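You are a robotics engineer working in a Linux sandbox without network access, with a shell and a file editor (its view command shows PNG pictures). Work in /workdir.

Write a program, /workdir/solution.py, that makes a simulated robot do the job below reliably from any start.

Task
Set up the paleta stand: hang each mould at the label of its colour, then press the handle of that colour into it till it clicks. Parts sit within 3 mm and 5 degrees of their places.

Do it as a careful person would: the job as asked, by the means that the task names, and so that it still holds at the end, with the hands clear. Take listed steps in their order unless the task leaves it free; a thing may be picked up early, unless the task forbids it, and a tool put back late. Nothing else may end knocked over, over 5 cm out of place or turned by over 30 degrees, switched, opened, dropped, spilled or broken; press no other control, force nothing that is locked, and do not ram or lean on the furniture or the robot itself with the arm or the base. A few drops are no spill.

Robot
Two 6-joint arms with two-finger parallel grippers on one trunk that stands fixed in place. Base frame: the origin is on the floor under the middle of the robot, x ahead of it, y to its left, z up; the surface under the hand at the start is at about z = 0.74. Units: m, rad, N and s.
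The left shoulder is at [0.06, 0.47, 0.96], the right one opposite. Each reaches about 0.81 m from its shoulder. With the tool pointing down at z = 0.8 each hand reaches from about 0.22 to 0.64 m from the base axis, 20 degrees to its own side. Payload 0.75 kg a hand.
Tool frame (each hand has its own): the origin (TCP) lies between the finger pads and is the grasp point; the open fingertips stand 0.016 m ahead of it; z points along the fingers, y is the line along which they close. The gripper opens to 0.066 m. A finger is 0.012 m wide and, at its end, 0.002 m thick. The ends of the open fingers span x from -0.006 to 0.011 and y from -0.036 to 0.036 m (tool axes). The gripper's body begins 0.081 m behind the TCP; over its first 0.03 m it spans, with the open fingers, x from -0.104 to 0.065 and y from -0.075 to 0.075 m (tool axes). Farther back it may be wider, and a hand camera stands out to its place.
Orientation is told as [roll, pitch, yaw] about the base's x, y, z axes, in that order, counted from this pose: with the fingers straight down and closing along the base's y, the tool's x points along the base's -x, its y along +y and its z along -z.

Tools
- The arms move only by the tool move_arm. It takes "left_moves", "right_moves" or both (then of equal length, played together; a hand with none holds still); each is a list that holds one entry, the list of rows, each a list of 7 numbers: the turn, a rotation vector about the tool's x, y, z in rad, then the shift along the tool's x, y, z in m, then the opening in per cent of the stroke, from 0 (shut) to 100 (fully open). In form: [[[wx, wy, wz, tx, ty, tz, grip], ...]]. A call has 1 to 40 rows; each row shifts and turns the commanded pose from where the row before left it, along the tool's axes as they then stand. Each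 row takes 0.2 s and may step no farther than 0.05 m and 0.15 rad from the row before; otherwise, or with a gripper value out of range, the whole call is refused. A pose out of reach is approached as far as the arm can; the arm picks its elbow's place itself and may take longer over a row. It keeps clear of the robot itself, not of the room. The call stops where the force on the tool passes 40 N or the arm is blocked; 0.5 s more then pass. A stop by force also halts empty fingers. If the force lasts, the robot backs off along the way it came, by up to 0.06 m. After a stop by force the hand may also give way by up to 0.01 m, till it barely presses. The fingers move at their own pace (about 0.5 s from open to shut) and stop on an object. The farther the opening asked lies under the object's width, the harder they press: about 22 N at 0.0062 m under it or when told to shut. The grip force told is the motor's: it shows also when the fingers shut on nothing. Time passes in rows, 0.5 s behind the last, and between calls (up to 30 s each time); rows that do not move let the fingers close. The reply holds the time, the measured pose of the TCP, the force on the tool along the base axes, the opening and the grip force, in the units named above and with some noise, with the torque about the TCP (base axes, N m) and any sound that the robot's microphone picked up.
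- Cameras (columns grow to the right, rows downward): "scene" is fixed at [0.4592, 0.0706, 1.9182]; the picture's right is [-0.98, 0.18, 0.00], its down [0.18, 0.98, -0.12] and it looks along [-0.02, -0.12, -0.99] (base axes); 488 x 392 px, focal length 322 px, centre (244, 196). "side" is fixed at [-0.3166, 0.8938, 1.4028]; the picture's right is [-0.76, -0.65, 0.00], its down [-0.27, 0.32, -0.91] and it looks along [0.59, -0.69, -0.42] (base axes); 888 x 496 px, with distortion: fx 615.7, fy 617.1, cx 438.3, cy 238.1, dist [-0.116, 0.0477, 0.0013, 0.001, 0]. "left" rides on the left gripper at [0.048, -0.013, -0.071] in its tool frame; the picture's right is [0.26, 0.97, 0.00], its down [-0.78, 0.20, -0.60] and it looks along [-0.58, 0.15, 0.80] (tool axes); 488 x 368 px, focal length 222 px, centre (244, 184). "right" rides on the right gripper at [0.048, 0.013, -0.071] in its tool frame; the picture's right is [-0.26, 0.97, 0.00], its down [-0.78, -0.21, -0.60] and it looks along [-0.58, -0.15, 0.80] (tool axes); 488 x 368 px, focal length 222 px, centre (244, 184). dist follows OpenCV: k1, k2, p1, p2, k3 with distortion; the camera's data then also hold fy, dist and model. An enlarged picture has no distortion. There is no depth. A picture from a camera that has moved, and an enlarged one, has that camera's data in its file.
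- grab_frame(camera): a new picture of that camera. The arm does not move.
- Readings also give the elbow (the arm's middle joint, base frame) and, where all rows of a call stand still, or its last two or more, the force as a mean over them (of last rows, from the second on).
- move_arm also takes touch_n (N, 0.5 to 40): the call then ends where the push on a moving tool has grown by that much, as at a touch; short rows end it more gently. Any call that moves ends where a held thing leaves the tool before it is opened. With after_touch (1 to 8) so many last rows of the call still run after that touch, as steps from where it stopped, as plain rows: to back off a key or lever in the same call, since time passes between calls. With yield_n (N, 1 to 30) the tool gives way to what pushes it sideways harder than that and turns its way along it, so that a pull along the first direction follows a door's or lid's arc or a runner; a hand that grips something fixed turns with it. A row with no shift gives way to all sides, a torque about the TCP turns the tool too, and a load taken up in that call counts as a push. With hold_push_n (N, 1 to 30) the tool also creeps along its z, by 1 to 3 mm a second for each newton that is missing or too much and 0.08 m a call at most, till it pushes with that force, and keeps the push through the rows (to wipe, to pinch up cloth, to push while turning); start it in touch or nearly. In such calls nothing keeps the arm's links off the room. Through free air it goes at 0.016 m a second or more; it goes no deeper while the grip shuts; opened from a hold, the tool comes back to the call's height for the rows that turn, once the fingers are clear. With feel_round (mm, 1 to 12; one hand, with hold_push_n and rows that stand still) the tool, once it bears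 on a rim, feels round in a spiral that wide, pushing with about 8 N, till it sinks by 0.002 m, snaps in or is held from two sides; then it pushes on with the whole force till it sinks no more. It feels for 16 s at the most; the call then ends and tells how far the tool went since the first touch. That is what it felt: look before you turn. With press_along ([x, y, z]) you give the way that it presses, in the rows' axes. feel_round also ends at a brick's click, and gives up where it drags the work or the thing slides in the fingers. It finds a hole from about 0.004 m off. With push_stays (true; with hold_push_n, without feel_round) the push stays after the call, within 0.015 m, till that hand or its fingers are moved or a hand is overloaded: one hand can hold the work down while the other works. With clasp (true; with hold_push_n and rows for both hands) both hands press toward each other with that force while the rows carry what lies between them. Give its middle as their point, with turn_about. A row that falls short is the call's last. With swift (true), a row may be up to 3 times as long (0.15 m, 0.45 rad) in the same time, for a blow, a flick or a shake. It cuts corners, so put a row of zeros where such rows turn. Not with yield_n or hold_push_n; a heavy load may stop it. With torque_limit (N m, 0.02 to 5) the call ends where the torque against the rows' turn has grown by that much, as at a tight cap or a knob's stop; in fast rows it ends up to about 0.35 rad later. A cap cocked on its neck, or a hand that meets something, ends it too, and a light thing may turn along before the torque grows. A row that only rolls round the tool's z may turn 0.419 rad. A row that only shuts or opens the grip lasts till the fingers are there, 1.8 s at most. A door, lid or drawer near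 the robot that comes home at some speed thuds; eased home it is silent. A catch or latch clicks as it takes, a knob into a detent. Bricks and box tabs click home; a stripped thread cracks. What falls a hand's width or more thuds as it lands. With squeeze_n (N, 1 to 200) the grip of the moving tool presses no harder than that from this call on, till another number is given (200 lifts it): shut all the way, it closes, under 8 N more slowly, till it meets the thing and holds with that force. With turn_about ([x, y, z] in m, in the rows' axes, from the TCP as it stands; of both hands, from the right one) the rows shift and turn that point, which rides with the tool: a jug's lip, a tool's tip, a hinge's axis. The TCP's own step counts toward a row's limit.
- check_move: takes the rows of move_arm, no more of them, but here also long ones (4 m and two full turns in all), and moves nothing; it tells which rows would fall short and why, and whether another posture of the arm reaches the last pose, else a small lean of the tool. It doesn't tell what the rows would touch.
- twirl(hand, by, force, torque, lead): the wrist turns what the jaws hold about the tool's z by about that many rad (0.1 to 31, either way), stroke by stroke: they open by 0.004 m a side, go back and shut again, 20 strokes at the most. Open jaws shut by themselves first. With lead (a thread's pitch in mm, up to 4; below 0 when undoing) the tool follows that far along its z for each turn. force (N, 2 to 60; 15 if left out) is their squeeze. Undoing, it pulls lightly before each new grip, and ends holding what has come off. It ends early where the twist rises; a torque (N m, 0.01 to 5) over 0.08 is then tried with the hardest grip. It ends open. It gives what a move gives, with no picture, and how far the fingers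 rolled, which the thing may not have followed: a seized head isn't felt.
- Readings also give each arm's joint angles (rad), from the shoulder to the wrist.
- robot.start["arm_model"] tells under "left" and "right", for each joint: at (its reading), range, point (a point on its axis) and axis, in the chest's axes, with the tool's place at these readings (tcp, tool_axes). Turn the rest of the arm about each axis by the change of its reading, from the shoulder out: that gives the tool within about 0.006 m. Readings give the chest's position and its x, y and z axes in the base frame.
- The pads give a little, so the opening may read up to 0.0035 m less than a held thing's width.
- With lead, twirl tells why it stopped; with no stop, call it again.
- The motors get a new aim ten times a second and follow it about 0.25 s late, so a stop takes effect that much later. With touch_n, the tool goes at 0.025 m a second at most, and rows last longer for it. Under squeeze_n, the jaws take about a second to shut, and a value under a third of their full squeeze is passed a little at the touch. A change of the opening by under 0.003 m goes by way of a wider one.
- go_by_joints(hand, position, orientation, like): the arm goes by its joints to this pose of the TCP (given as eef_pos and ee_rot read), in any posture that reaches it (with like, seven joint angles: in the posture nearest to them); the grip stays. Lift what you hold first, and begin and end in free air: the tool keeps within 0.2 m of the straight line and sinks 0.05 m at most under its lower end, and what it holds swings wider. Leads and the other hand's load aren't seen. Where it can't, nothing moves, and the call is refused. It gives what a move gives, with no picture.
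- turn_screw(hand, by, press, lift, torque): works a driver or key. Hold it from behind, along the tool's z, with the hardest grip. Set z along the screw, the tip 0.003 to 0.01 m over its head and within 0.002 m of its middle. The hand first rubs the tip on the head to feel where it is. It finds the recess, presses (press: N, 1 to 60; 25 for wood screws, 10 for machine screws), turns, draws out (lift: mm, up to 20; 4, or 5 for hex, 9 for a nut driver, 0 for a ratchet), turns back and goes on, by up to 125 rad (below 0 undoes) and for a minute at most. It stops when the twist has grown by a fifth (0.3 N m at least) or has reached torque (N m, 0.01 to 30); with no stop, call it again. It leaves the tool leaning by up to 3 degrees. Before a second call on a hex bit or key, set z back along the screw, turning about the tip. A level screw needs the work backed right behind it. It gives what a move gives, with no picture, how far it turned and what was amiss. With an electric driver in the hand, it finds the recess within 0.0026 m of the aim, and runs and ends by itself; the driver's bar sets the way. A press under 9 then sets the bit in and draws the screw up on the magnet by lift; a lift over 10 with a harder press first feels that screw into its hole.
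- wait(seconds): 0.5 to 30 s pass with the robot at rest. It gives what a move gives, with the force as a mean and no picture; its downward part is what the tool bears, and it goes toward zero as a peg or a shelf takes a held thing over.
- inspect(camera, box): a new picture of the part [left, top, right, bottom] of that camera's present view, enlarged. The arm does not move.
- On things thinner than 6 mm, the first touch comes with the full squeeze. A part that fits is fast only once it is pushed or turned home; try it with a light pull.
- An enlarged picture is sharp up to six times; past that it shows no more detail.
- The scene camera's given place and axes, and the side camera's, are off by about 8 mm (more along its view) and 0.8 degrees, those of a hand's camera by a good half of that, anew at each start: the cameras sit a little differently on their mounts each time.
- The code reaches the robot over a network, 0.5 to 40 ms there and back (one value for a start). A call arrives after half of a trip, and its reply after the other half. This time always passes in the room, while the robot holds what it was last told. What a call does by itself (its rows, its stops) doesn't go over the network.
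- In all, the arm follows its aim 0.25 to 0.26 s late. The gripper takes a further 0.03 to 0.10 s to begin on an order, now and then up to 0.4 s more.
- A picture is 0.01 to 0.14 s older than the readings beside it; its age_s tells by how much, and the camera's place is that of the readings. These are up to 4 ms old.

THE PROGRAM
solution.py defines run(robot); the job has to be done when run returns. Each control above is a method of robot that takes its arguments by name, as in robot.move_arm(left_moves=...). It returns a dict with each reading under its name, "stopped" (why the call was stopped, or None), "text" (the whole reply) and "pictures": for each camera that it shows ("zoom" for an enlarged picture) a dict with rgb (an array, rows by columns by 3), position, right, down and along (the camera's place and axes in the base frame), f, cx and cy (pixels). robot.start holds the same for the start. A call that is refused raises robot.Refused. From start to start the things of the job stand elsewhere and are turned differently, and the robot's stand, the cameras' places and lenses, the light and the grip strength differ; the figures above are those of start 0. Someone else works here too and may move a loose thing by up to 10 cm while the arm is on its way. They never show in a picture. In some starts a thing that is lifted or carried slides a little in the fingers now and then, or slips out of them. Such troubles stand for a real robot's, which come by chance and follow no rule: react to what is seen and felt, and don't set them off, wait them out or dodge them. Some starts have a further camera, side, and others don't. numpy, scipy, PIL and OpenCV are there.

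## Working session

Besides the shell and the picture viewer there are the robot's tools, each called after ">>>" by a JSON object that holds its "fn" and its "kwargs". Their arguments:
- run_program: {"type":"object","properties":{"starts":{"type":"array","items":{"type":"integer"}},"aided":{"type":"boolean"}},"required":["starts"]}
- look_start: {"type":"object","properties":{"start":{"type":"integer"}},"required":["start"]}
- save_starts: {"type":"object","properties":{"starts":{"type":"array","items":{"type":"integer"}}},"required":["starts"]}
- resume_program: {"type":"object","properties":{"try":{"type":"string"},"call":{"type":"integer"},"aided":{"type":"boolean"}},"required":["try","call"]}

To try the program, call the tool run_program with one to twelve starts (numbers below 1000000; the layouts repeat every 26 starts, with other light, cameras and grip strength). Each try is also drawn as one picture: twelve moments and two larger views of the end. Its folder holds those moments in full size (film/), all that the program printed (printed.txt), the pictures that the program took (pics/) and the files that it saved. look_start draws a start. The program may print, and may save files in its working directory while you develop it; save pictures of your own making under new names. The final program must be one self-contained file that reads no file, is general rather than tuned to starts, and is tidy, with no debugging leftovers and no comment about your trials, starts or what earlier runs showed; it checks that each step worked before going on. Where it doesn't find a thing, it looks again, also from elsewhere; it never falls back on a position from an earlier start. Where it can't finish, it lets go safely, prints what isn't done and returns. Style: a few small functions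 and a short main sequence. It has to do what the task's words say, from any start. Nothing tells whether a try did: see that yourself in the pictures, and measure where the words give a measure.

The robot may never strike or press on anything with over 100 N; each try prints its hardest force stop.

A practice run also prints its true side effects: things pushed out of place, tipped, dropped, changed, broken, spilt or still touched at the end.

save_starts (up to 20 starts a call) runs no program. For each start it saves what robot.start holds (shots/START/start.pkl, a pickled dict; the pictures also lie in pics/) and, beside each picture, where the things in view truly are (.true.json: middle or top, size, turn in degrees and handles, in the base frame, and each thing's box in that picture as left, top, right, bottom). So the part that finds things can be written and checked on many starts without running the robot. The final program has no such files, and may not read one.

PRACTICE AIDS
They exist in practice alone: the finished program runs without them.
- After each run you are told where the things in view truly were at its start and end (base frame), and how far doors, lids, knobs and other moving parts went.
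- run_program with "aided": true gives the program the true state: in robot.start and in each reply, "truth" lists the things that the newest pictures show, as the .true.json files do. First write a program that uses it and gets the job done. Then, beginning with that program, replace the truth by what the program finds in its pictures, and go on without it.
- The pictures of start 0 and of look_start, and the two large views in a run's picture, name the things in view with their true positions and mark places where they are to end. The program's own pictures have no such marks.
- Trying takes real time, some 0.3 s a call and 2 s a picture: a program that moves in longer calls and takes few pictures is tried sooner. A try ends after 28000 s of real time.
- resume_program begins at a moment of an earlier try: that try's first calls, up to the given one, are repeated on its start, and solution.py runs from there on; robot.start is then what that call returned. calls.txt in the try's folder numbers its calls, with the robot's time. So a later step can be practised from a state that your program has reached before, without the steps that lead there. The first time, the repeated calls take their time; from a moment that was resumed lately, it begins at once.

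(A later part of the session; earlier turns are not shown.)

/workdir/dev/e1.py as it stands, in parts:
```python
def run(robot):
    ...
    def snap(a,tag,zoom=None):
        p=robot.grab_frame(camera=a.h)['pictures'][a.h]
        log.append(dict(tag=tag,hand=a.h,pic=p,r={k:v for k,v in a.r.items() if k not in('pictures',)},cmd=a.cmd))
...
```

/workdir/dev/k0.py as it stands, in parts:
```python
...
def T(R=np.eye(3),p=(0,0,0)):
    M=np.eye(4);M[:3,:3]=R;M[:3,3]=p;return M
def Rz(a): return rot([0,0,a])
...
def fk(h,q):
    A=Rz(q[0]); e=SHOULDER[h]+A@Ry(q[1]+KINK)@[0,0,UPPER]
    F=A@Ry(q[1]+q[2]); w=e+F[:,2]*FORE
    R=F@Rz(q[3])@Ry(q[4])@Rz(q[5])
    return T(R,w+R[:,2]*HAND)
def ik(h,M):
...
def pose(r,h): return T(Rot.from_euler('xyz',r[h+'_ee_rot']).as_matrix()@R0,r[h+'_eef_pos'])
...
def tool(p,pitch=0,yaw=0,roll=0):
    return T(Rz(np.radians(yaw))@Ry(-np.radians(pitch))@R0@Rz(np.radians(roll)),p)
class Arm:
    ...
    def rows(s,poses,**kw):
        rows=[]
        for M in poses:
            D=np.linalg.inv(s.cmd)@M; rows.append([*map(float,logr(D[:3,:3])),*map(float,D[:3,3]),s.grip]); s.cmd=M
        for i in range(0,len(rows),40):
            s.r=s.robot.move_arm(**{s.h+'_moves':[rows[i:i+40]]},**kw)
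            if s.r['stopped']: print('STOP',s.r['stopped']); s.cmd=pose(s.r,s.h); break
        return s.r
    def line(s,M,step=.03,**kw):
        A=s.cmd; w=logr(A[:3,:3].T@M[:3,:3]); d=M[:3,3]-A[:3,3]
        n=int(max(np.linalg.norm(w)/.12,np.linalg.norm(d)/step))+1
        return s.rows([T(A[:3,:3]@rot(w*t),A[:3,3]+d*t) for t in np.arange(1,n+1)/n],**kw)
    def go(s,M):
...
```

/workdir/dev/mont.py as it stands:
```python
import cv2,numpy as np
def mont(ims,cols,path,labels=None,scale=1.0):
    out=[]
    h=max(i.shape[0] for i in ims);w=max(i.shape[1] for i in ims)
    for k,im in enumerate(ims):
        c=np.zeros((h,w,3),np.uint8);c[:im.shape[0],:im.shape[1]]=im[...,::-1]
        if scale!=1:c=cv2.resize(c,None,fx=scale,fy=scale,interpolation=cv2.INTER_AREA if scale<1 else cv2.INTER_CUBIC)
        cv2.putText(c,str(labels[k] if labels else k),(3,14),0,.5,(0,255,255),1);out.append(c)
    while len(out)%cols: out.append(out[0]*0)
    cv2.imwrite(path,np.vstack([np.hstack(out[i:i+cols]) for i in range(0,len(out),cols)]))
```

View /workdir/tmp/b.png

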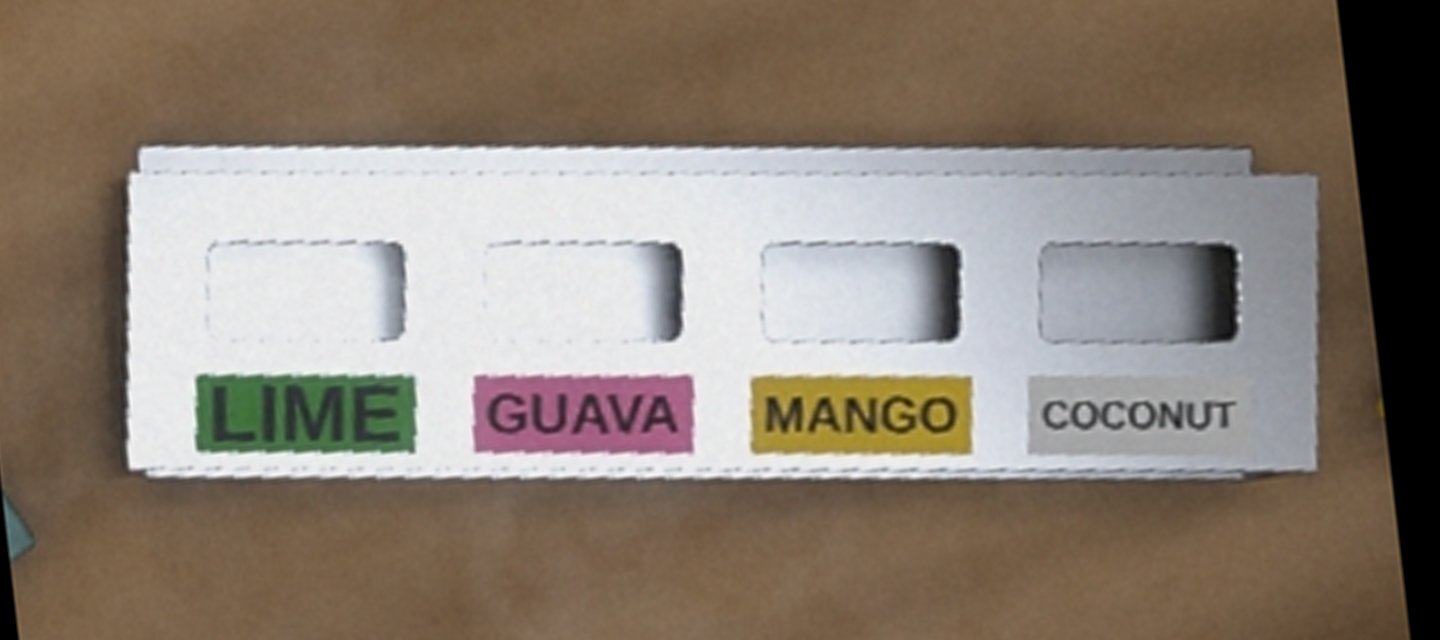

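View /workdir/tmp/a.png

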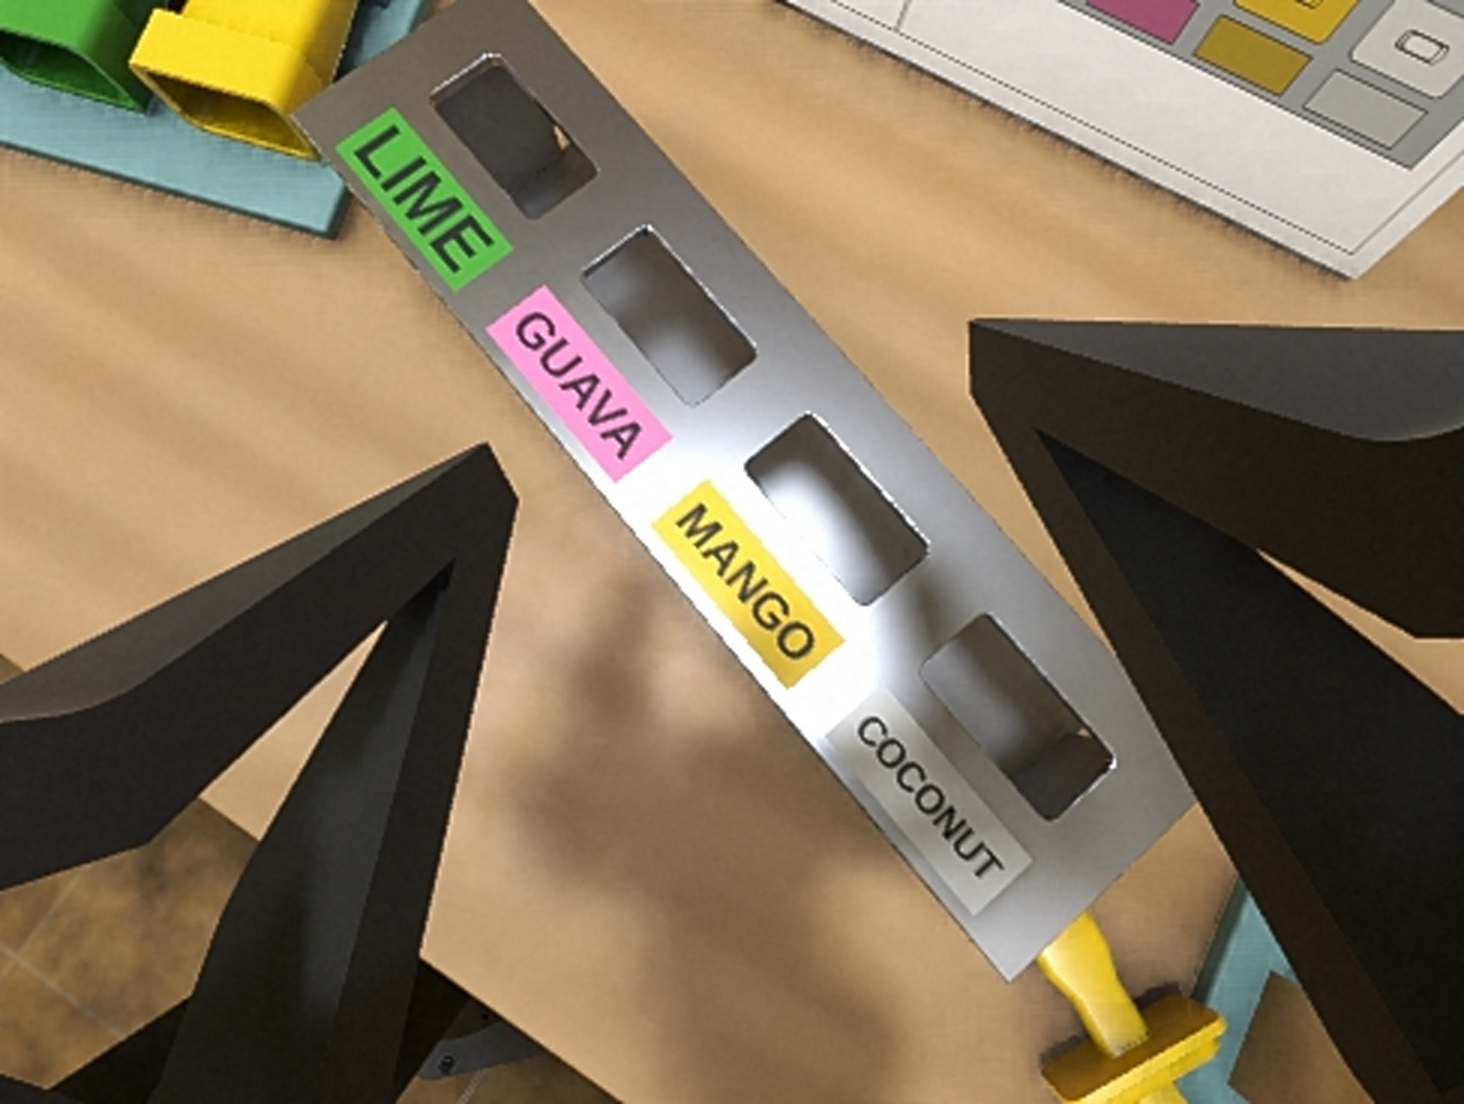

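```bash
cd /workdir; cat > dev/col.py <<'EOF'
import sys;sys.path.insert(0,'dev')
from k0 import *;import json
from mont import *
ims=[];lab=[]
rng=np.random.default_rng(0)
H=np.zeros((3,200,360))
for s in range(26):
    d=pickle.load(open(f'shots/{s}/start.pkl','rb'))
    out=[]
    for c in ('scene','left','right'):
        im=d['pictures'][c]['rgb']
        hsv=cv2.cvtColor(cv2.GaussianBlur(im.astype('f4')/255,(0,0),.8),cv2.COLOR_RGB2HSV)
        m=(hsv[...,2]>.45)&(hsv[...,0]>15)&(hsv[...,0]<40)&(hsv[...,1]>.25)
        out.append(np.round(np.median(hsv[m],0),2).tolist())
        ok=hsv[...,2]>.22
        np.add.at(H[('scene','left','right').index(c)],((hsv[...,1][ok]*199).astype(int),(hsv[...,0][ok].astype(int)+60)%360),1)
        if c!='scene' and s in (2,5,9,13,16,21): ims.append(im);lab.append(f'{s}{c}')
    print(s,[[round(x,2) for x in o] for o in out])
G=np.log1p(H);G=(G/G.max()*255).astype('u1')
G=np.vstack([cv2.resize(cv2.applyColorMap(g,cv2.COLORMAP_TURBO),None,fx=3,fy=1.5,interpolation=0) for g in G])
for h in range(0,360,20): cv2.putText(G,str((h-60)%360),(h*3,12),0,.4,(255,255,255));G[:,h*3]=128
cv2.imwrite('tmp/a.png',G)
mont(ims,4,'tmp/b.png',lab,.8)
EOF
python3 dev/col.py
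```

```text
0 [[31.97, 0.43, 0.54], [33.94, 0.44, 0.6], [32.11, 0.45, 0.59]]
1 [[30.64, 0.49, 0.56], [33.13, 0.47, 0.64], [31.58, 0.49, 0.52]]
2 [[32.03, 0.48, 0.6], [31.55, 0.48, 0.65], [33.45, 0.47, 0.59]]
3 [[33.49, 0.43, 0.6], [34.55, 0.4, 0.61], [32.7, 0.43, 0.53]]
4 [[33.09, 0.44, 0.62], [34.83, 0.42, 0.73], [34.21, 0.43, 0.72]]
5 [[32.62, 0.36, 0.6], [31.92, 0.43, 0.67], [30.24, 0.5, 0.61]]
6 [[32.08, 0.41, 0.62], [31.63, 0.45, 0.61], [30.33, 0.46, 0.54]]
7 [[31.85, 0.47, 0.64], [33.27, 0.43, 0.64], [30.88, 0.48, 0.56]]
8 [[36.25, 0.39, 0.57], [36.52, 0.41, 0.66], [35.56, 0.48, 0.57]]
9 [[33.48, 0.46, 0.64], [35.74, 0.39, 0.7], [36.05, 0.42, 0.54]]
10 [[32.0, 0.47, 0.6], [31.61, 0.51, 0.54], [33.27, 0.47, 0.59]]
11 [[31.82, 0.48, 0.61], [33.73, 0.49, 0.65], [31.53, 0.5, 0.56]]
12 [[36.05, 0.41, 0.54], [34.86, 0.4, 0.62], [33.25, 0.44, 0.65]]
13 [[37.66, 0.43, 0.56], [38.38, 0.42, 0.67], [34.39, 0.47, 0.61]]
14 [[32.8, 0.4, 0.56], [33.25, 0.42, 0.65], [32.95, 0.43, 0.59]]
15 [[31.79, 0.47, 0.58], [33.59, 0.46, 0.64], [31.52, 0.5, 0.58]]
16 [[31.27, 0.48, 0.58], [34.23, 0.47, 0.62], [34.06, 0.47, 0.55]]
17 [[33.58, 0.41, 0.58], [33.09, 0.43, 0.67], [33.23, 0.43, 0.55]]
18 [[31.61, 0.44, 0.6], [34.15, 0.45, 0.6], [32.09, 0.5, 0.59]]
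19 [[35.18, 0.44, 0.55], [33.04, 0.47, 0.65], [33.5, 0.46, 0.59]]
20 [[32.74, 0.42, 0.67], [32.36, 0.44, 0.69], [35.98, 0.37, 0.54]]
21 [[34.14, 0.37, 0.66], [33.22, 0.42, 0.55], [31.26, 0.48, 0.52]]
22 [[32.96, 0.49, 0.6], [34.58, 0.43, 0.7], [34.21, 0.46, 0.52]]
23 [[32.92, 0.46, 0.58], [29.69, 0.52, 0.66], [33.46, 0.47, 0.55]]
24 [[34.2, 0.43, 0.6], [32.31, 0.48, 0.65], [33.53, 0.45, 0.56]]
25 [[33.57, 0.49, 0.55], [33.41, 0.45, 0.76], [32.49, 0.49, 0.65]]
```

View /workdir/tmp/a.png

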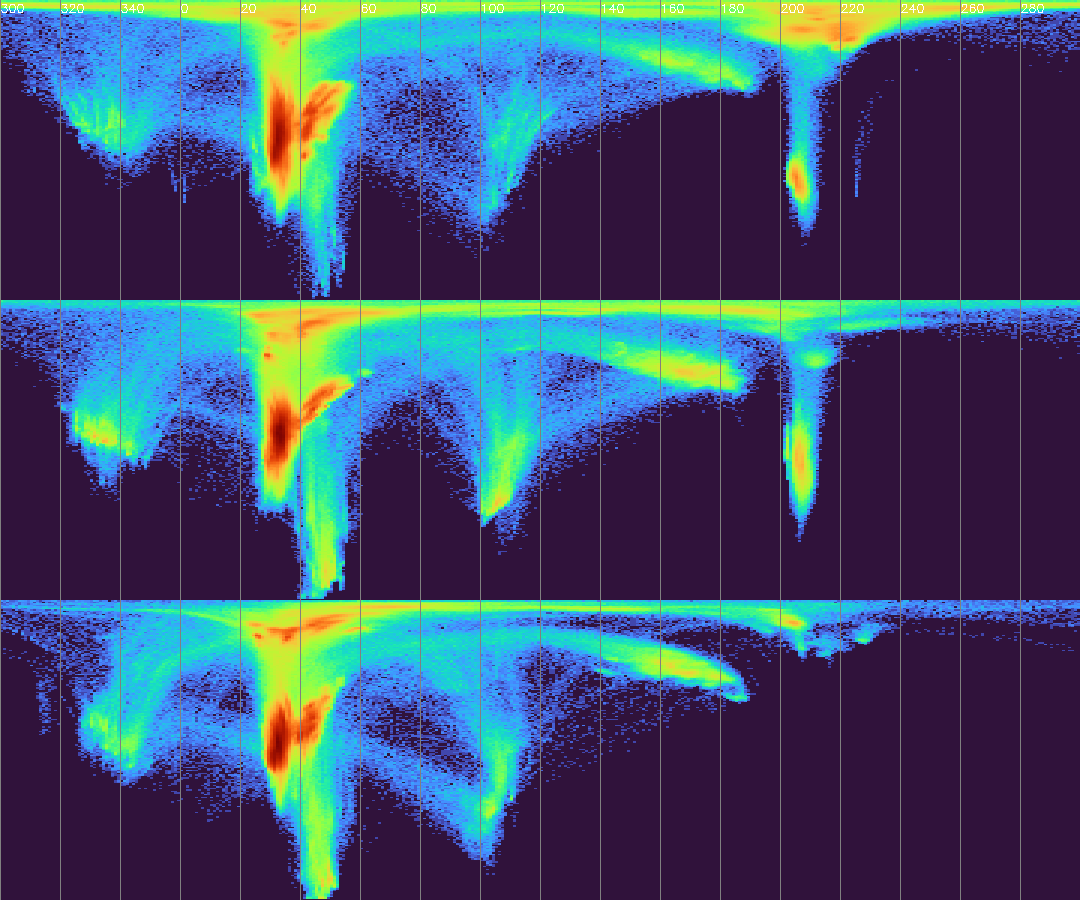

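View /workdir/tmp/b.png

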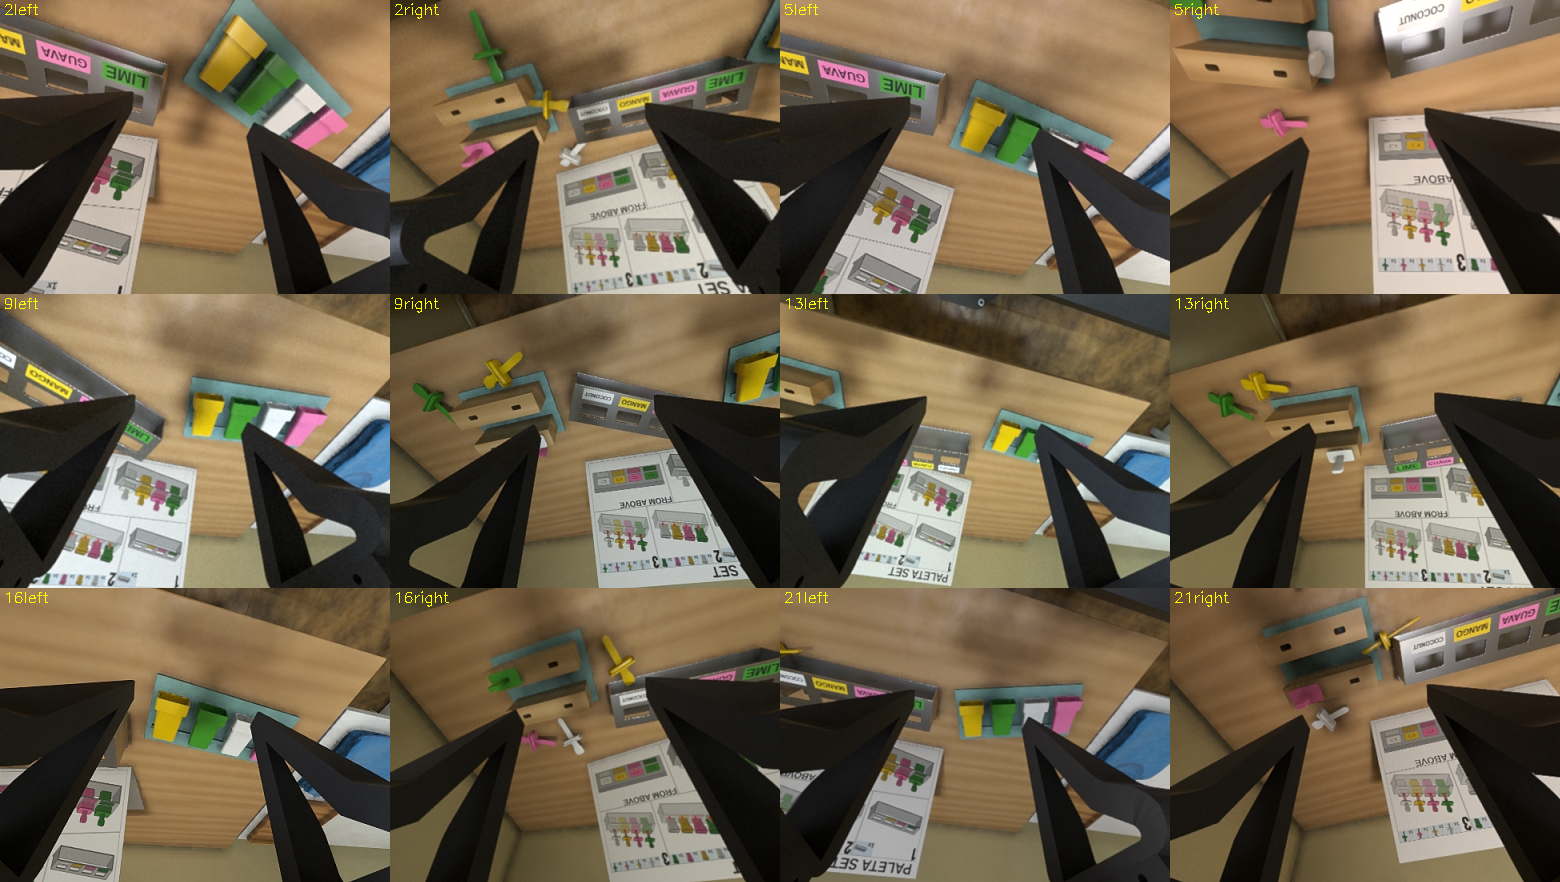

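```bash
cd /workdir; cat >> dev/k0.py <<'EOF'
def proj(p,P):
    d=np.asarray(P)-p['position'];z=d@p['along']
    return np.stack([d@p['right']/z*p['f']+p['cx'],d@p['down']/z*p['f']+p['cy']],-1)
def zoom(robot,cam,p,P,size):
    h,w=p['rgb'].shape[:2];u=proj(p,P);r=size/2*p['f']/((np.asarray(P)-p['position'])@p['along'])
    u=np.clip(u,[r*w/h,r],[w-r*w/h,h-r])
    return robot.inspect(camera=cam,box=[float(u[0]-r*w/h),float(u[1]-r),float(u[0]+r*w/h),float(u[1]+r)])['pictures']['zoom']
EOF
cat > dev/e2.py <<'EOF'
def run(robot):
    L=Arm(robot,'left');R=Arm(robot,'right')
    log=[];fr=[]
    S=robot.start['pictures']
    def keep(tag,p,a=None): log.append(dict(tag=tag,pic=p,hand=a and a.h,M=a and pose(a.r,a.h),op=a and a.r[a.h+'_opening']))
    def snap(a,tag):
        p=robot.grab_frame(camera=a.h)['pictures'][a.h];keep(tag,p,a);return p
    L.go(tool([.1,.75,1.1]))
    P=np.array([.3,-.15,1.05]);v=P-S['side']['position'];v/=np.linalg.norm(v)
    z=np.array([0,0,-1.]);z-=v*(z@v);z/=np.linalg.norm(z)
    B=np.column_stack([-v,np.cross(z,-v),z])
    for ro,g in ((0,100),(90,100),(90,0),(180,0),(-90,0)):
        R.grip=g
        if R.go(T(B@Rz(np.radians(ro)),P)) is None: continue
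        keep(f'grip{ro}_{g}',zoom(robot,'side',S['side'],P-z*.09,.28),R)
    for a,p in ((R,[.3,-.45,1.05]),(L,[.3,.3,1.05])):
        a.grip=100;a.go(tool(p))
        for g in (100,85,70,50,30,15,0):
            a.grip=g;a.rows([a.cmd]);snap(a,f'own{g}')
        a.grip=100
    def view(a,tag,P,size,poses):
        for d,pi,ya,ro in poses:
            M=tool([0,0,0],pi,ya,ro);M[:3,3]=P-M[:3,:3]@[.02,0,d]
            if a.go(M) is None: continue
            p=snap(a,tag+'_w');keep(tag,zoom(robot,a.h,p,P,size),a)
    view(R,'green',np.array([.367,-.535,.758]),.16,[(.15,0,0,20),(.15,0,0,110),(.15,0,0,-70),(.15,35,0,170),(.2,50,-70,170),(.2,50,-70,-90)])
    R.go(tool([.35,-.4,1.0]))
    view(R,'white',np.array([.521,-.351,.835]),.1,[(.17,0,5,170),(.17,70,5,170),(.17,75,-30,170),(.17,75,-85,170),(.17,75,45,170)])
    R.go(tool([.35,-.4,1.0]))
    view(R,'pink',np.array([.652,-.406,.758]),.16,[(.15,20,0,170),(.15,20,0,90),(.15,20,0,-90)])
    R.go(tool([.3,-.45,1.05]))
    view(L,'mould',np.array([.486,.376,.765]),.13,[(.15,0,17,170),(.15,0,17,90),(.15,0,17,0),(.15,45,17,0),(.15,55,17,170),(.17,60,-73,170),(.17,60,-73,0),(.15,40,-30,170)])
    L.go(tool([.3,.3,1.05]))
    keep('scene',robot.grab_frame(camera='scene')['pictures']['scene'])
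    for tag,P,sz in (('holder',[.485,-.4,.78],.3),('board',[.518,.273,.75],.35),('leaflet',[.74,-.05,.87],.55)):
        keep(tag,zoom(robot,'scene',S['scene'],P,sz));keep(tag,zoom(robot,'side',S['side'],P,sz*.8))
    rng=np.random.default_rng(0)
    for i in range(8):
        Ms=[]
        for a,s in ((L,1),(R,-1)):
            while True:
                M=tool([rng.uniform(.3,.55),s*rng.uniform(.15,.5),rng.uniform(.95,1.)],rng.uniform(0,60),rng.uniform(-30,30),rng.uniform(-170,170))
                q=ik(a.h,M)
                if q is not None and q[4]>.3 and q[2]>.7 and abs(q[5])<2.9: break
            a.go(M);fr.append((a.h,a.cmd,pose(a.r,a.h),a.r[a.h+'_ft_force'],1))
            for k in range(7):
                q=q+rng.normal(0,1,6)*[.008,.02,.015,.02,.015,.02]*rng.choice([.5,1,1.5])
                a.go(fk(a.h,q));fr.append((a.h,a.cmd,pose(a.r,a.h),a.r[a.h+'_ft_force'],0))
            a.r=robot.wait(seconds=1);fr.append((a.h,a.cmd,pose(a.r,a.h),a.r[a.h+'_ft_force'],2))
    pickle.dump((log,fr),open('log.pkl','wb'))
EOF
cat dev/k0.py dev/e2.py > solution.py
```

```text
(no output)
```

>>> {"fn": "run_program", "kwargs": {"starts": [0]}}

```text
start 0: the program crashed; ended at 82 s after 69 calls; force stops 0; side effects: none; picture: runs/006_start0/film.png
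truly, at the start (base frame, m): paleta stand middle [0.503, -0.073, 0.779], turned -107.0 degrees; green paleta mould middle [0.528, 0.238, 0.765], turned -73.0 degrees; pink paleta mould middle [0.486, 0.376, 0.765], turned -73.0 degrees; yellow paleta mould middle [0.55, 0.169, 0.765], turned -73.0 degrees; white paleta mould middle [0.507, 0.307, 0.765], turned -73.0 degrees; green paleta handle middle [0.367, -0.535, 0.758], turned 112.0 degrees; pink paleta handle middle [0.652, -0.406, 0.758], turned -71.0 degrees; yellow paleta handle middle [0.405, -0.293, 0.758], turned -31.0 degrees; white paleta handle middle [0.521, -0.351, 0.816], turned -85.0 degrees; handle holder middle [0.485, -0.4, 0.78], turned -85.0 degrees; mould board middle [0.518, 0.273, 0.748], turned -73.0 degrees
truly, at the end (base frame, m): paleta stand middle [0.503, -0.073, 0.779], turned -107.0 degrees; green paleta mould middle [0.528, 0.238, 0.765], turned -73.0 degrees; pink paleta mould middle [0.486, 0.376, 0.765], turned -73.0 degrees; yellow paleta mould middle [0.55, 0.169, 0.765], turned -73.0 degrees; white paleta mould middle [0.507, 0.307, 0.765], turned -73.0 degrees; green paleta handle middle [0.367, -0.535, 0.758], turned 112.0 degrees; pink paleta handle middle [0.652, -0.406, 0.758], turned -71.0 degrees; yellow paleta handle middle [0.405, -0.293, 0.758], turned -31.0 degrees; white paleta handle middle [0.521, -0.351, 0.816], turned -85.0 degrees; handle holder middle [0.485, -0.4, 0.78], turned -85.0 degrees; mould board middle [0.518, 0.273, 0.748], turned -73.0 degrees
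no ik
no ik
Traceback (most recent call last):
  File "solution.py", line 95, in run
    view(R,'white',np.array([.521,-.351,.835]),.1,[(.17,0,5,170),(.17,70,5,170),(.17,75,-30,170),(.17,75,-85,170),(.17,75,45,170)])
    ~~~~^^^^^^^^^^^^^^^^^^^^^^^^^^^^^^^^^^^^^^^^^^^^^^^^^^^^^^^^^^^^^^^^^^^^^^^^^^^^^^^^^^^^^^^^^^^^^^^^^^^^^^^^^^^^^^^^^^^^^^^^^^^
  File "solution.py", line 92, in view
    p=snap(a,tag+'_w');keep(tag,zoom(robot,a.h,p,P,size),a)
                                ~~~~^^^^^^^^^^^^^^^^^^^^
  File "solution.py", line 67, in zoom
    return robot.inspect(camera=cam,box=[float(u[0]-r*w/h),float(u[1]-r),float(u[0]+r*w/h),float(u[1]+r)])['pictures']['zoom']
           ~~~~~~~~~~~~~^^^^^^^^^^^^^^^^^^^^^^^^^^^^^^^^^^^^^^^^^^^^^^^^^^^^^^^^^^^^^^^^^^^^^^^^^^^^^^^^^^
Refused: 1343.0359805178693 is not a number from 0 to 488
```

```bash
cd /workdir; tail -8 runs/006_start0/calls.txt; ls runs/006_start0/pics | tail -6; cat runs/006_start0/pics/$(ls runs/006_start0/pics | grep json | tail -1); python3 -c "
import sys;sys.path.insert(0,'dev')
from k0 import *
P=np.array([.521,-.351,.835])
for d,pi,ya,ro in [(.17,0,5,170),(.17,70,5,170),(.17,75,-30,170),(.17,75,-85,170),(.17,75,45,170)]:
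    M=tool([0,0,0],pi,ya,ro);M[:3,3]=P-M[:3,:3]@[.02,0,d];print(M[:3,3],ik('right',M))
"
```

```text
61 77.1 s move_arm
62 77.1 s grab_frame
63 77.1 s inspect
64 78.8 s move_arm
65 78.8 s grab_frame
66 78.8 s inspect
67 82.0 s move_arm
68 82.0 s grab_frame
077_right.json
077_right.png
078_zoom.json
078_zoom.png
080_right.json
080_right.png
{"position": [0.2357, -0.424, 0.8781], "right": [-0.8778, 0.4778, -0.0362], "down": [0.4502, 0.7964, -0.4038], "along": [-0.1641, -0.3707, -0.9142], "f": 222.3, "cx": 244.0, "cy": 184.0, "age_s": 0.024}[ 0.50168148 -0.35617638  1.005     ] None
[ 0.35545198 -0.3689698   0.87463509] [ 0.66264093  0.19811668  2.87749814 -2.55185702  1.16662758 -0.21356238]
[ 0.37264097 -0.26935511  0.85997421] [ 1.11514457  0.54689685  2.16999637 -1.39981306  1.36044482 -0.60837709]
[ 0.50278434 -0.18264182  0.85997421] None
[ 0.40373895 -0.47317256  0.85997421] [-0.59247231  0.4481937   2.47196438  1.70068465  1.27325074  0.05288402]
```

View /workdir/runs/006_start0/film.png

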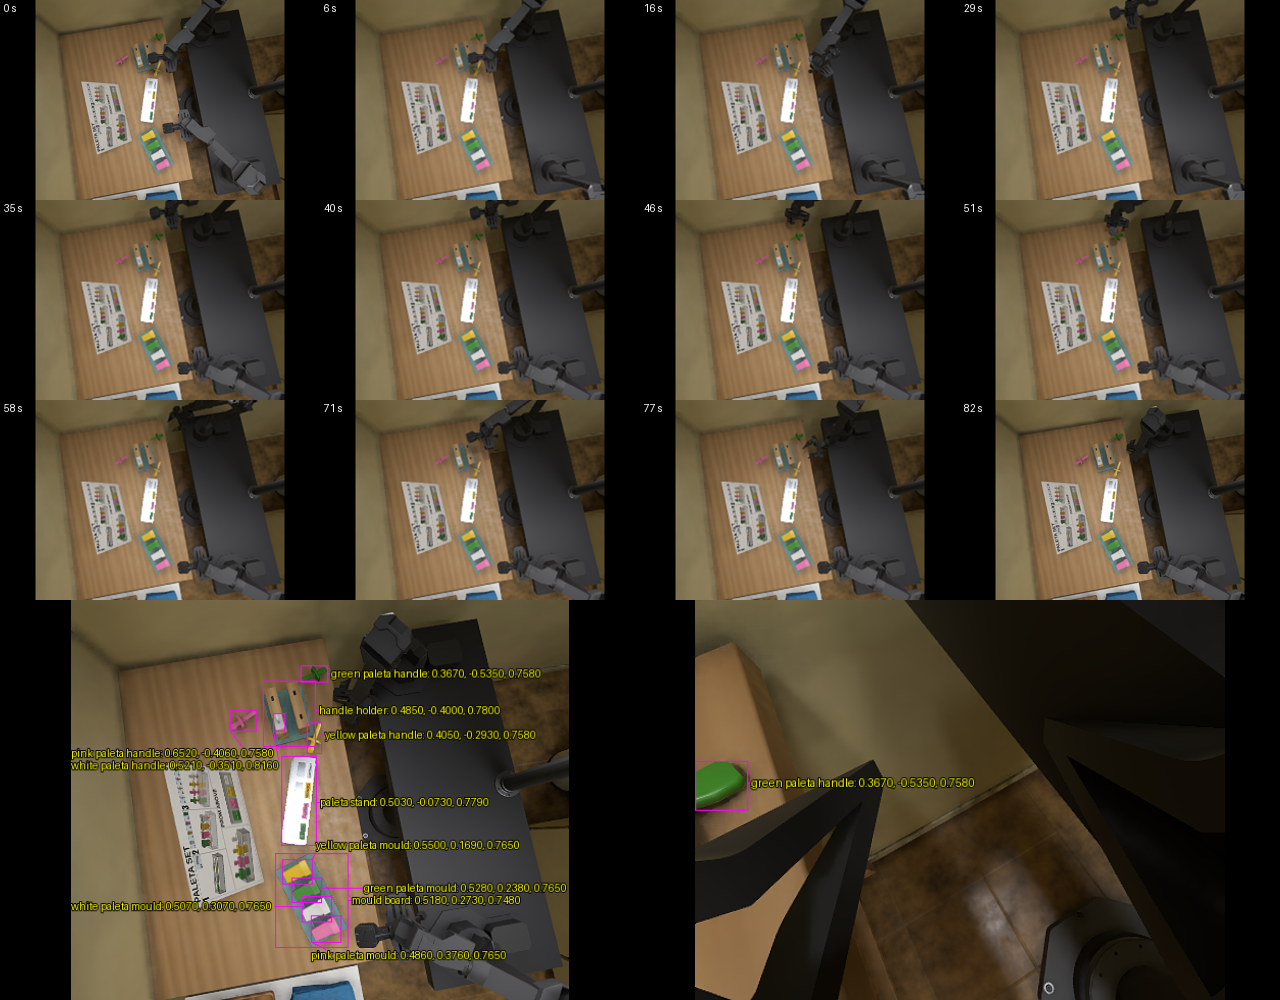

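```bash
cd /workdir; python3 - <<'EOF'
s=open('dev/k0.py').read()
s=s.replace("""            if s.r['stopped']: print('STOP',s.r['stopped']); s.cmd=pose(s.r,s.h); break
""","""            ex=[l for l in s.r['text'].split('\\n') if not l.startswith(('left_','right_','time_s','chest','left joints allow','right joints allow'))]
            if ex: print('TEXT',s.r['time_s'],ex)
            if s.r['stopped'] or 'short' in s.r['text']: print('STOP',s.r['stopped']); s.cmd=pose(s.r,s.h); break
""")
open('dev/k0.py','w').write(s)
s=open('dev/e2.py').read()
s=s.replace("[(.17,0,5,170),(.17,70,5,170),(.17,75,-30,170),(.17,75,-85,170),(.17,75,45,170)]","[(.15,10,5,150),(.1,45,5,150),(.08,70,5,150),(.08,70,5,90),(.08,70,25,90),(.1,55,-40,150)]")
s=s.replace("[(.15,0,0,20),(.15,0,0,110),(.15,0,0,-70),(.15,35,0,170),(.2,50,-70,170),(.2,50,-70,-90)]","[(.15,0,0,20),(.15,0,0,110),(.15,0,0,-70),(.15,20,0,150),(.18,50,-70,150),(.18,50,-70,-90)]")
s=s.replace("[(.15,0,17,170),(.15,0,17,90),(.15,0,17,0),(.15,45,17,0),(.15,55,17,170),(.17,60,-73,170),(.17,60,-73,0),(.15,40,-30,170)]","[(.15,0,17,150),(.15,0,17,90),(.15,0,17,0),(.1,45,17,0),(.1,55,17,-150),(.15,40,-30,170),(.15,60,-73,150),(.15,60,-73,0)]")
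open('dev/e2.py','w').write(s)
EOF
cat dev/k0.py dev/e2.py > solution.py
```

```text
(no output)
```

>>> {"fn": "run_program", "kwargs": {"starts": [0], "aided": true}}

```text
start 0: the program crashed; ended at 93 s after 76 calls; force stops 1, the hardest at 62 N; side effects: none; picture: runs/007_start0/film.png
truly, at the start (base frame, m): paleta stand middle [0.503, -0.073, 0.779], turned -107.0 degrees; green paleta mould middle [0.528, 0.238, 0.765], turned -73.0 degrees; pink paleta mould middle [0.486, 0.376, 0.765], turned -73.0 degrees; yellow paleta mould middle [0.55, 0.169, 0.765], turned -73.0 degrees; white paleta mould middle [0.507, 0.307, 0.765], turned -73.0 degrees; green paleta handle middle [0.367, -0.535, 0.758], turned 112.0 degrees; pink paleta handle middle [0.652, -0.406, 0.758], turned -71.0 degrees; yellow paleta handle middle [0.405, -0.293, 0.758], turned -31.0 degrees; white paleta handle middle [0.521, -0.351, 0.816], turned -85.0 degrees; handle holder middle [0.485, -0.4, 0.78], turned -85.0 degrees; mould board middle [0.518, 0.273, 0.748], turned -73.0 degrees
truly, at the end (base frame, m): paleta stand middle [0.503, -0.073, 0.779], turned -107.0 degrees; green paleta mould middle [0.528, 0.238, 0.765], turned -73.0 degrees; pink paleta mould middle [0.486, 0.376, 0.765], turned -73.0 degrees; yellow paleta mould middle [0.55, 0.169, 0.765], turned -73.0 degrees; white paleta mould middle [0.507, 0.307, 0.765], turned -73.0 degrees; green paleta handle middle [0.325, -0.566, 0.76], turned 83.0 degrees; pink paleta handle middle [0.652, -0.406, 0.758], turned -71.0 degrees; yellow paleta handle middle [0.405, -0.293, 0.758], turned -31.0 degrees; white paleta handle middle [0.444, -0.486, 0.816], turned -44.0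 degrees; handle holder middle [0.449, -0.546, 0.78], turned -44.0 degrees; mould board middle [0.518, 0.273, 0.748], turned -73.0 degrees
TEXT 92.7 ['stops so far: 1, the hardest at 62 N', 'stopped in row 11 (right hand): the force on the tool passed its limit at 62 N (the readings are from after the stop); the commanded pose is now the measured one']
STOP stopped in row 11 (right hand): the force on the tool passed its limit at 62 N (the readings are from after the stop); the commanded pose is now the measured one
Traceback (most recent call last):
  File "solution.py", line 97, in run
    view(R,'white',np.array([.521,-.351,.835]),.1,[(.15,10,5,150),(.1,45,5,150),(.08,70,5,150),(.08,70,5,90),(.08,70,25,90),(.1,55,-40,150)])
    ~~~~^^^^^^^^^^^^^^^^^^^^^^^^^^^^^^^^^^^^^^^^^^^^^^^^^^^^^^^^^^^^^^^^^^^^^^^^^^^^^^^^^^^^^^^^^^^^^^^^^^^^^^^^^^^^^^^^^^^^^^^^^^^^^^^^^^^^^
  File "solution.py", line 94, in view
    p=snap(a,tag+'_w');keep(tag,zoom(robot,a.h,p,P,size),a)
                                ~~~~^^^^^^^^^^^^^^^^^^^^
  File "solution.py", line 69, in zoom
    return robot.inspect(camera=cam,box=[float(u[0]-r*w/h),float(u[1]-r),float(u[0]+r*w/h),float(u[1]+r)])['pictures']['zoom']
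           ~~~~~~~~~~~~~^^^^^^^^^^^^^^^^^^^^^^^^^^^^^^^^^^^^^^^^^^^^^^^^^^^^^^^^^^^^^^^^^^^^^^^^^^^^^^^^^^
Refused: 1085.919961841204 is not a number from 0 to 488
```

```bash
cd /workdir
python3 - <<'EOF'
s=open('dev/e2.py').read()
a=s.index("    P=np.array([.3,-.15,1.05])"); b=s.index("    def view")
s=s[:a]+s[b:]
s=s.replace("    L.go(tool([.1,.75,1.1]))\n","")
a=s.index("    view(R,'green'"); b=s.index("    view(R,'pink'")
s=s[:a]+"    R.line(tool([.4,-.4,1.05]))\n"+s[b:]
s=s.replace("""            if a.go(M) is None: continue
            p=snap""","""            U=M.copy();U[2,3]=max(U[2,3],1.)
            V=a.cmd.copy();V[2,3]=max(V[2,3],1.)
            if ik(a.h,M) is None or ik(a.h,U) is None: print('skip',tag,pi,ya,ro);continue
            a.line(V);a.go(U);a.line(M)
            p=snap""")
s=s.replace("    R.go(tool([.3,-.45,1.05]))\n","    R.line(T(p=[-.08,0,.1])@R.cmd);R.go(tool([.3,-.55,1.1]))\n").replace("    L.go(tool([.3,.3,1.05]))\n","    L.line(T(p=[0,0,.15])@L.cmd);L.go(tool([.3,.55,1.1]))\n")
s=s.replace("rng.uniform(.95,1.)","rng.uniform(1.03,1.08)").replace("rng.uniform(.3,.55)","rng.uniform(.35,.55)").replace("rng.uniform(.15,.5)","rng.uniform(.2,.5)")
s=s.replace("    rng=np.random.default_rng(0)\n","    pickle.dump((log,fr),open('log.pkl','wb'))\n    rng=np.random.default_rng(0)\n")
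open('dev/e3.py','w').write(s)
s=open('dev/k0.py').read()
s=s.replace("    u=np.clip(u,","    r=float(np.clip(r,10,h/2-1))\n    u=np.clip(u,")
open('dev/k0.py','w').write(s)
EOF
cat dev/k0.py dev/e3.py > solution.py; ls runs/007_start0/pics | grep png | tr '\n' ' '; python3 -c "
import sys;sys.path.insert(0,'dev')
from mont import *;import glob
f=sorted(glob.glob('runs/007_start0/pics/*zoom.png'))
ims=[cv2.imread(x)[...,::-1] for x in f]
g=[(np.clip((i/255.)**.55,0,1)*255).astype('u1')[:,200:690] for i in ims if i.shape[1]>800]
mont(g,3,'tmp/a.png',None,1.2)
mont([i for i in ims if i.shape[1]<800],4,'tmp/b.png',[x[-12:-9] for x,i in zip(f,ims) if i.shape[1]<800],.9)
"
```

```text
000_left.png 000_right.png 000_scene.png 000_side.png 004_zoom.png 007_zoom.png 009_zoom.png 011_zoom.png 014_zoom.png 017_right.png 019_right.png 021_right.png 024_right.png 026_right.png 028_right.png 030_right.png 034_left.png 036_left.png 038_left.png 040_left.png 042_left.png 045_left.png 047_left.png 049_right.png 050_zoom.png 053_right.png 054_zoom.png 057_right.png 058_zoom.png 061_right.png 062_zoom.png 065_right.png 066_zoom.png 068_right.png 069_zoom.png 073_right.png 074_zoom.png 078_right.png 079_zoom.png 081_right.png 082_zoom.png 085_right.png 086_zoom.png 088_right.png 
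```

>>> {"fn": "run_program", "kwargs": {"starts": [0], "aided": true}}

```text
start 0: the program ran to its end; ended at 252 s after 207 calls; force stops 0; side effects: none; picture: runs/008_start0/film.png
truly, at the start (base frame, m): paleta stand middle [0.503, -0.073, 0.779], turned -107.0 degrees; green paleta mould middle [0.528, 0.238, 0.765], turned -73.0 degrees; pink paleta mould middle [0.486, 0.376, 0.765], turned -73.0 degrees; yellow paleta mould middle [0.55, 0.169, 0.765], turned -73.0 degrees; white paleta mould middle [0.507, 0.307, 0.765], turned -73.0 degrees; green paleta handle middle [0.367, -0.535, 0.758], turned 112.0 degrees; pink paleta handle middle [0.652, -0.406, 0.758], turned -71.0 degrees; yellow paleta handle middle [0.405, -0.293, 0.758], turned -31.0 degrees; white paleta handle middle [0.521, -0.351, 0.816], turned -85.0 degrees; handle holder middle [0.485, -0.4, 0.78], turned -85.0 degrees; mould board middle [0.518, 0.273, 0.748], turned -73.0 degrees
truly, at the end (base frame, m): paleta stand middle [0.503, -0.073, 0.779], turned -107.0 degrees; green paleta mould middle [0.528, 0.238, 0.765], turned -73.0 degrees; pink paleta mould middle [0.486, 0.376, 0.765], turned -73.0 degrees; yellow paleta mould middle [0.55, 0.169, 0.765], turned -73.0 degrees; white paleta mould middle [0.507, 0.307, 0.765], turned -73.0 degrees; green paleta handle middle [0.367, -0.535, 0.758], turned 112.0 degrees; pink paleta handle middle [0.652, -0.406, 0.758], turned -71.0 degrees; yellow paleta handle middle [0.405, -0.293, 0.758], turned -31.0 degrees; white paleta handle middle [0.521, -0.351, 0.816], turned -85.0 degrees; handle holder middle [0.485, -0.4, 0.78], turned -85.0 degrees; folded blue t-shirt middle [0.543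, 0.648, 0.771], turned -89.0 degrees; folded blue t-shirt middle [0.547, 0.641, 0.75], turned -91.0 degrees; mould board middle [0.518, 0.273, 0.748], turned -73.0 degrees
skip pink 20 0 170
```

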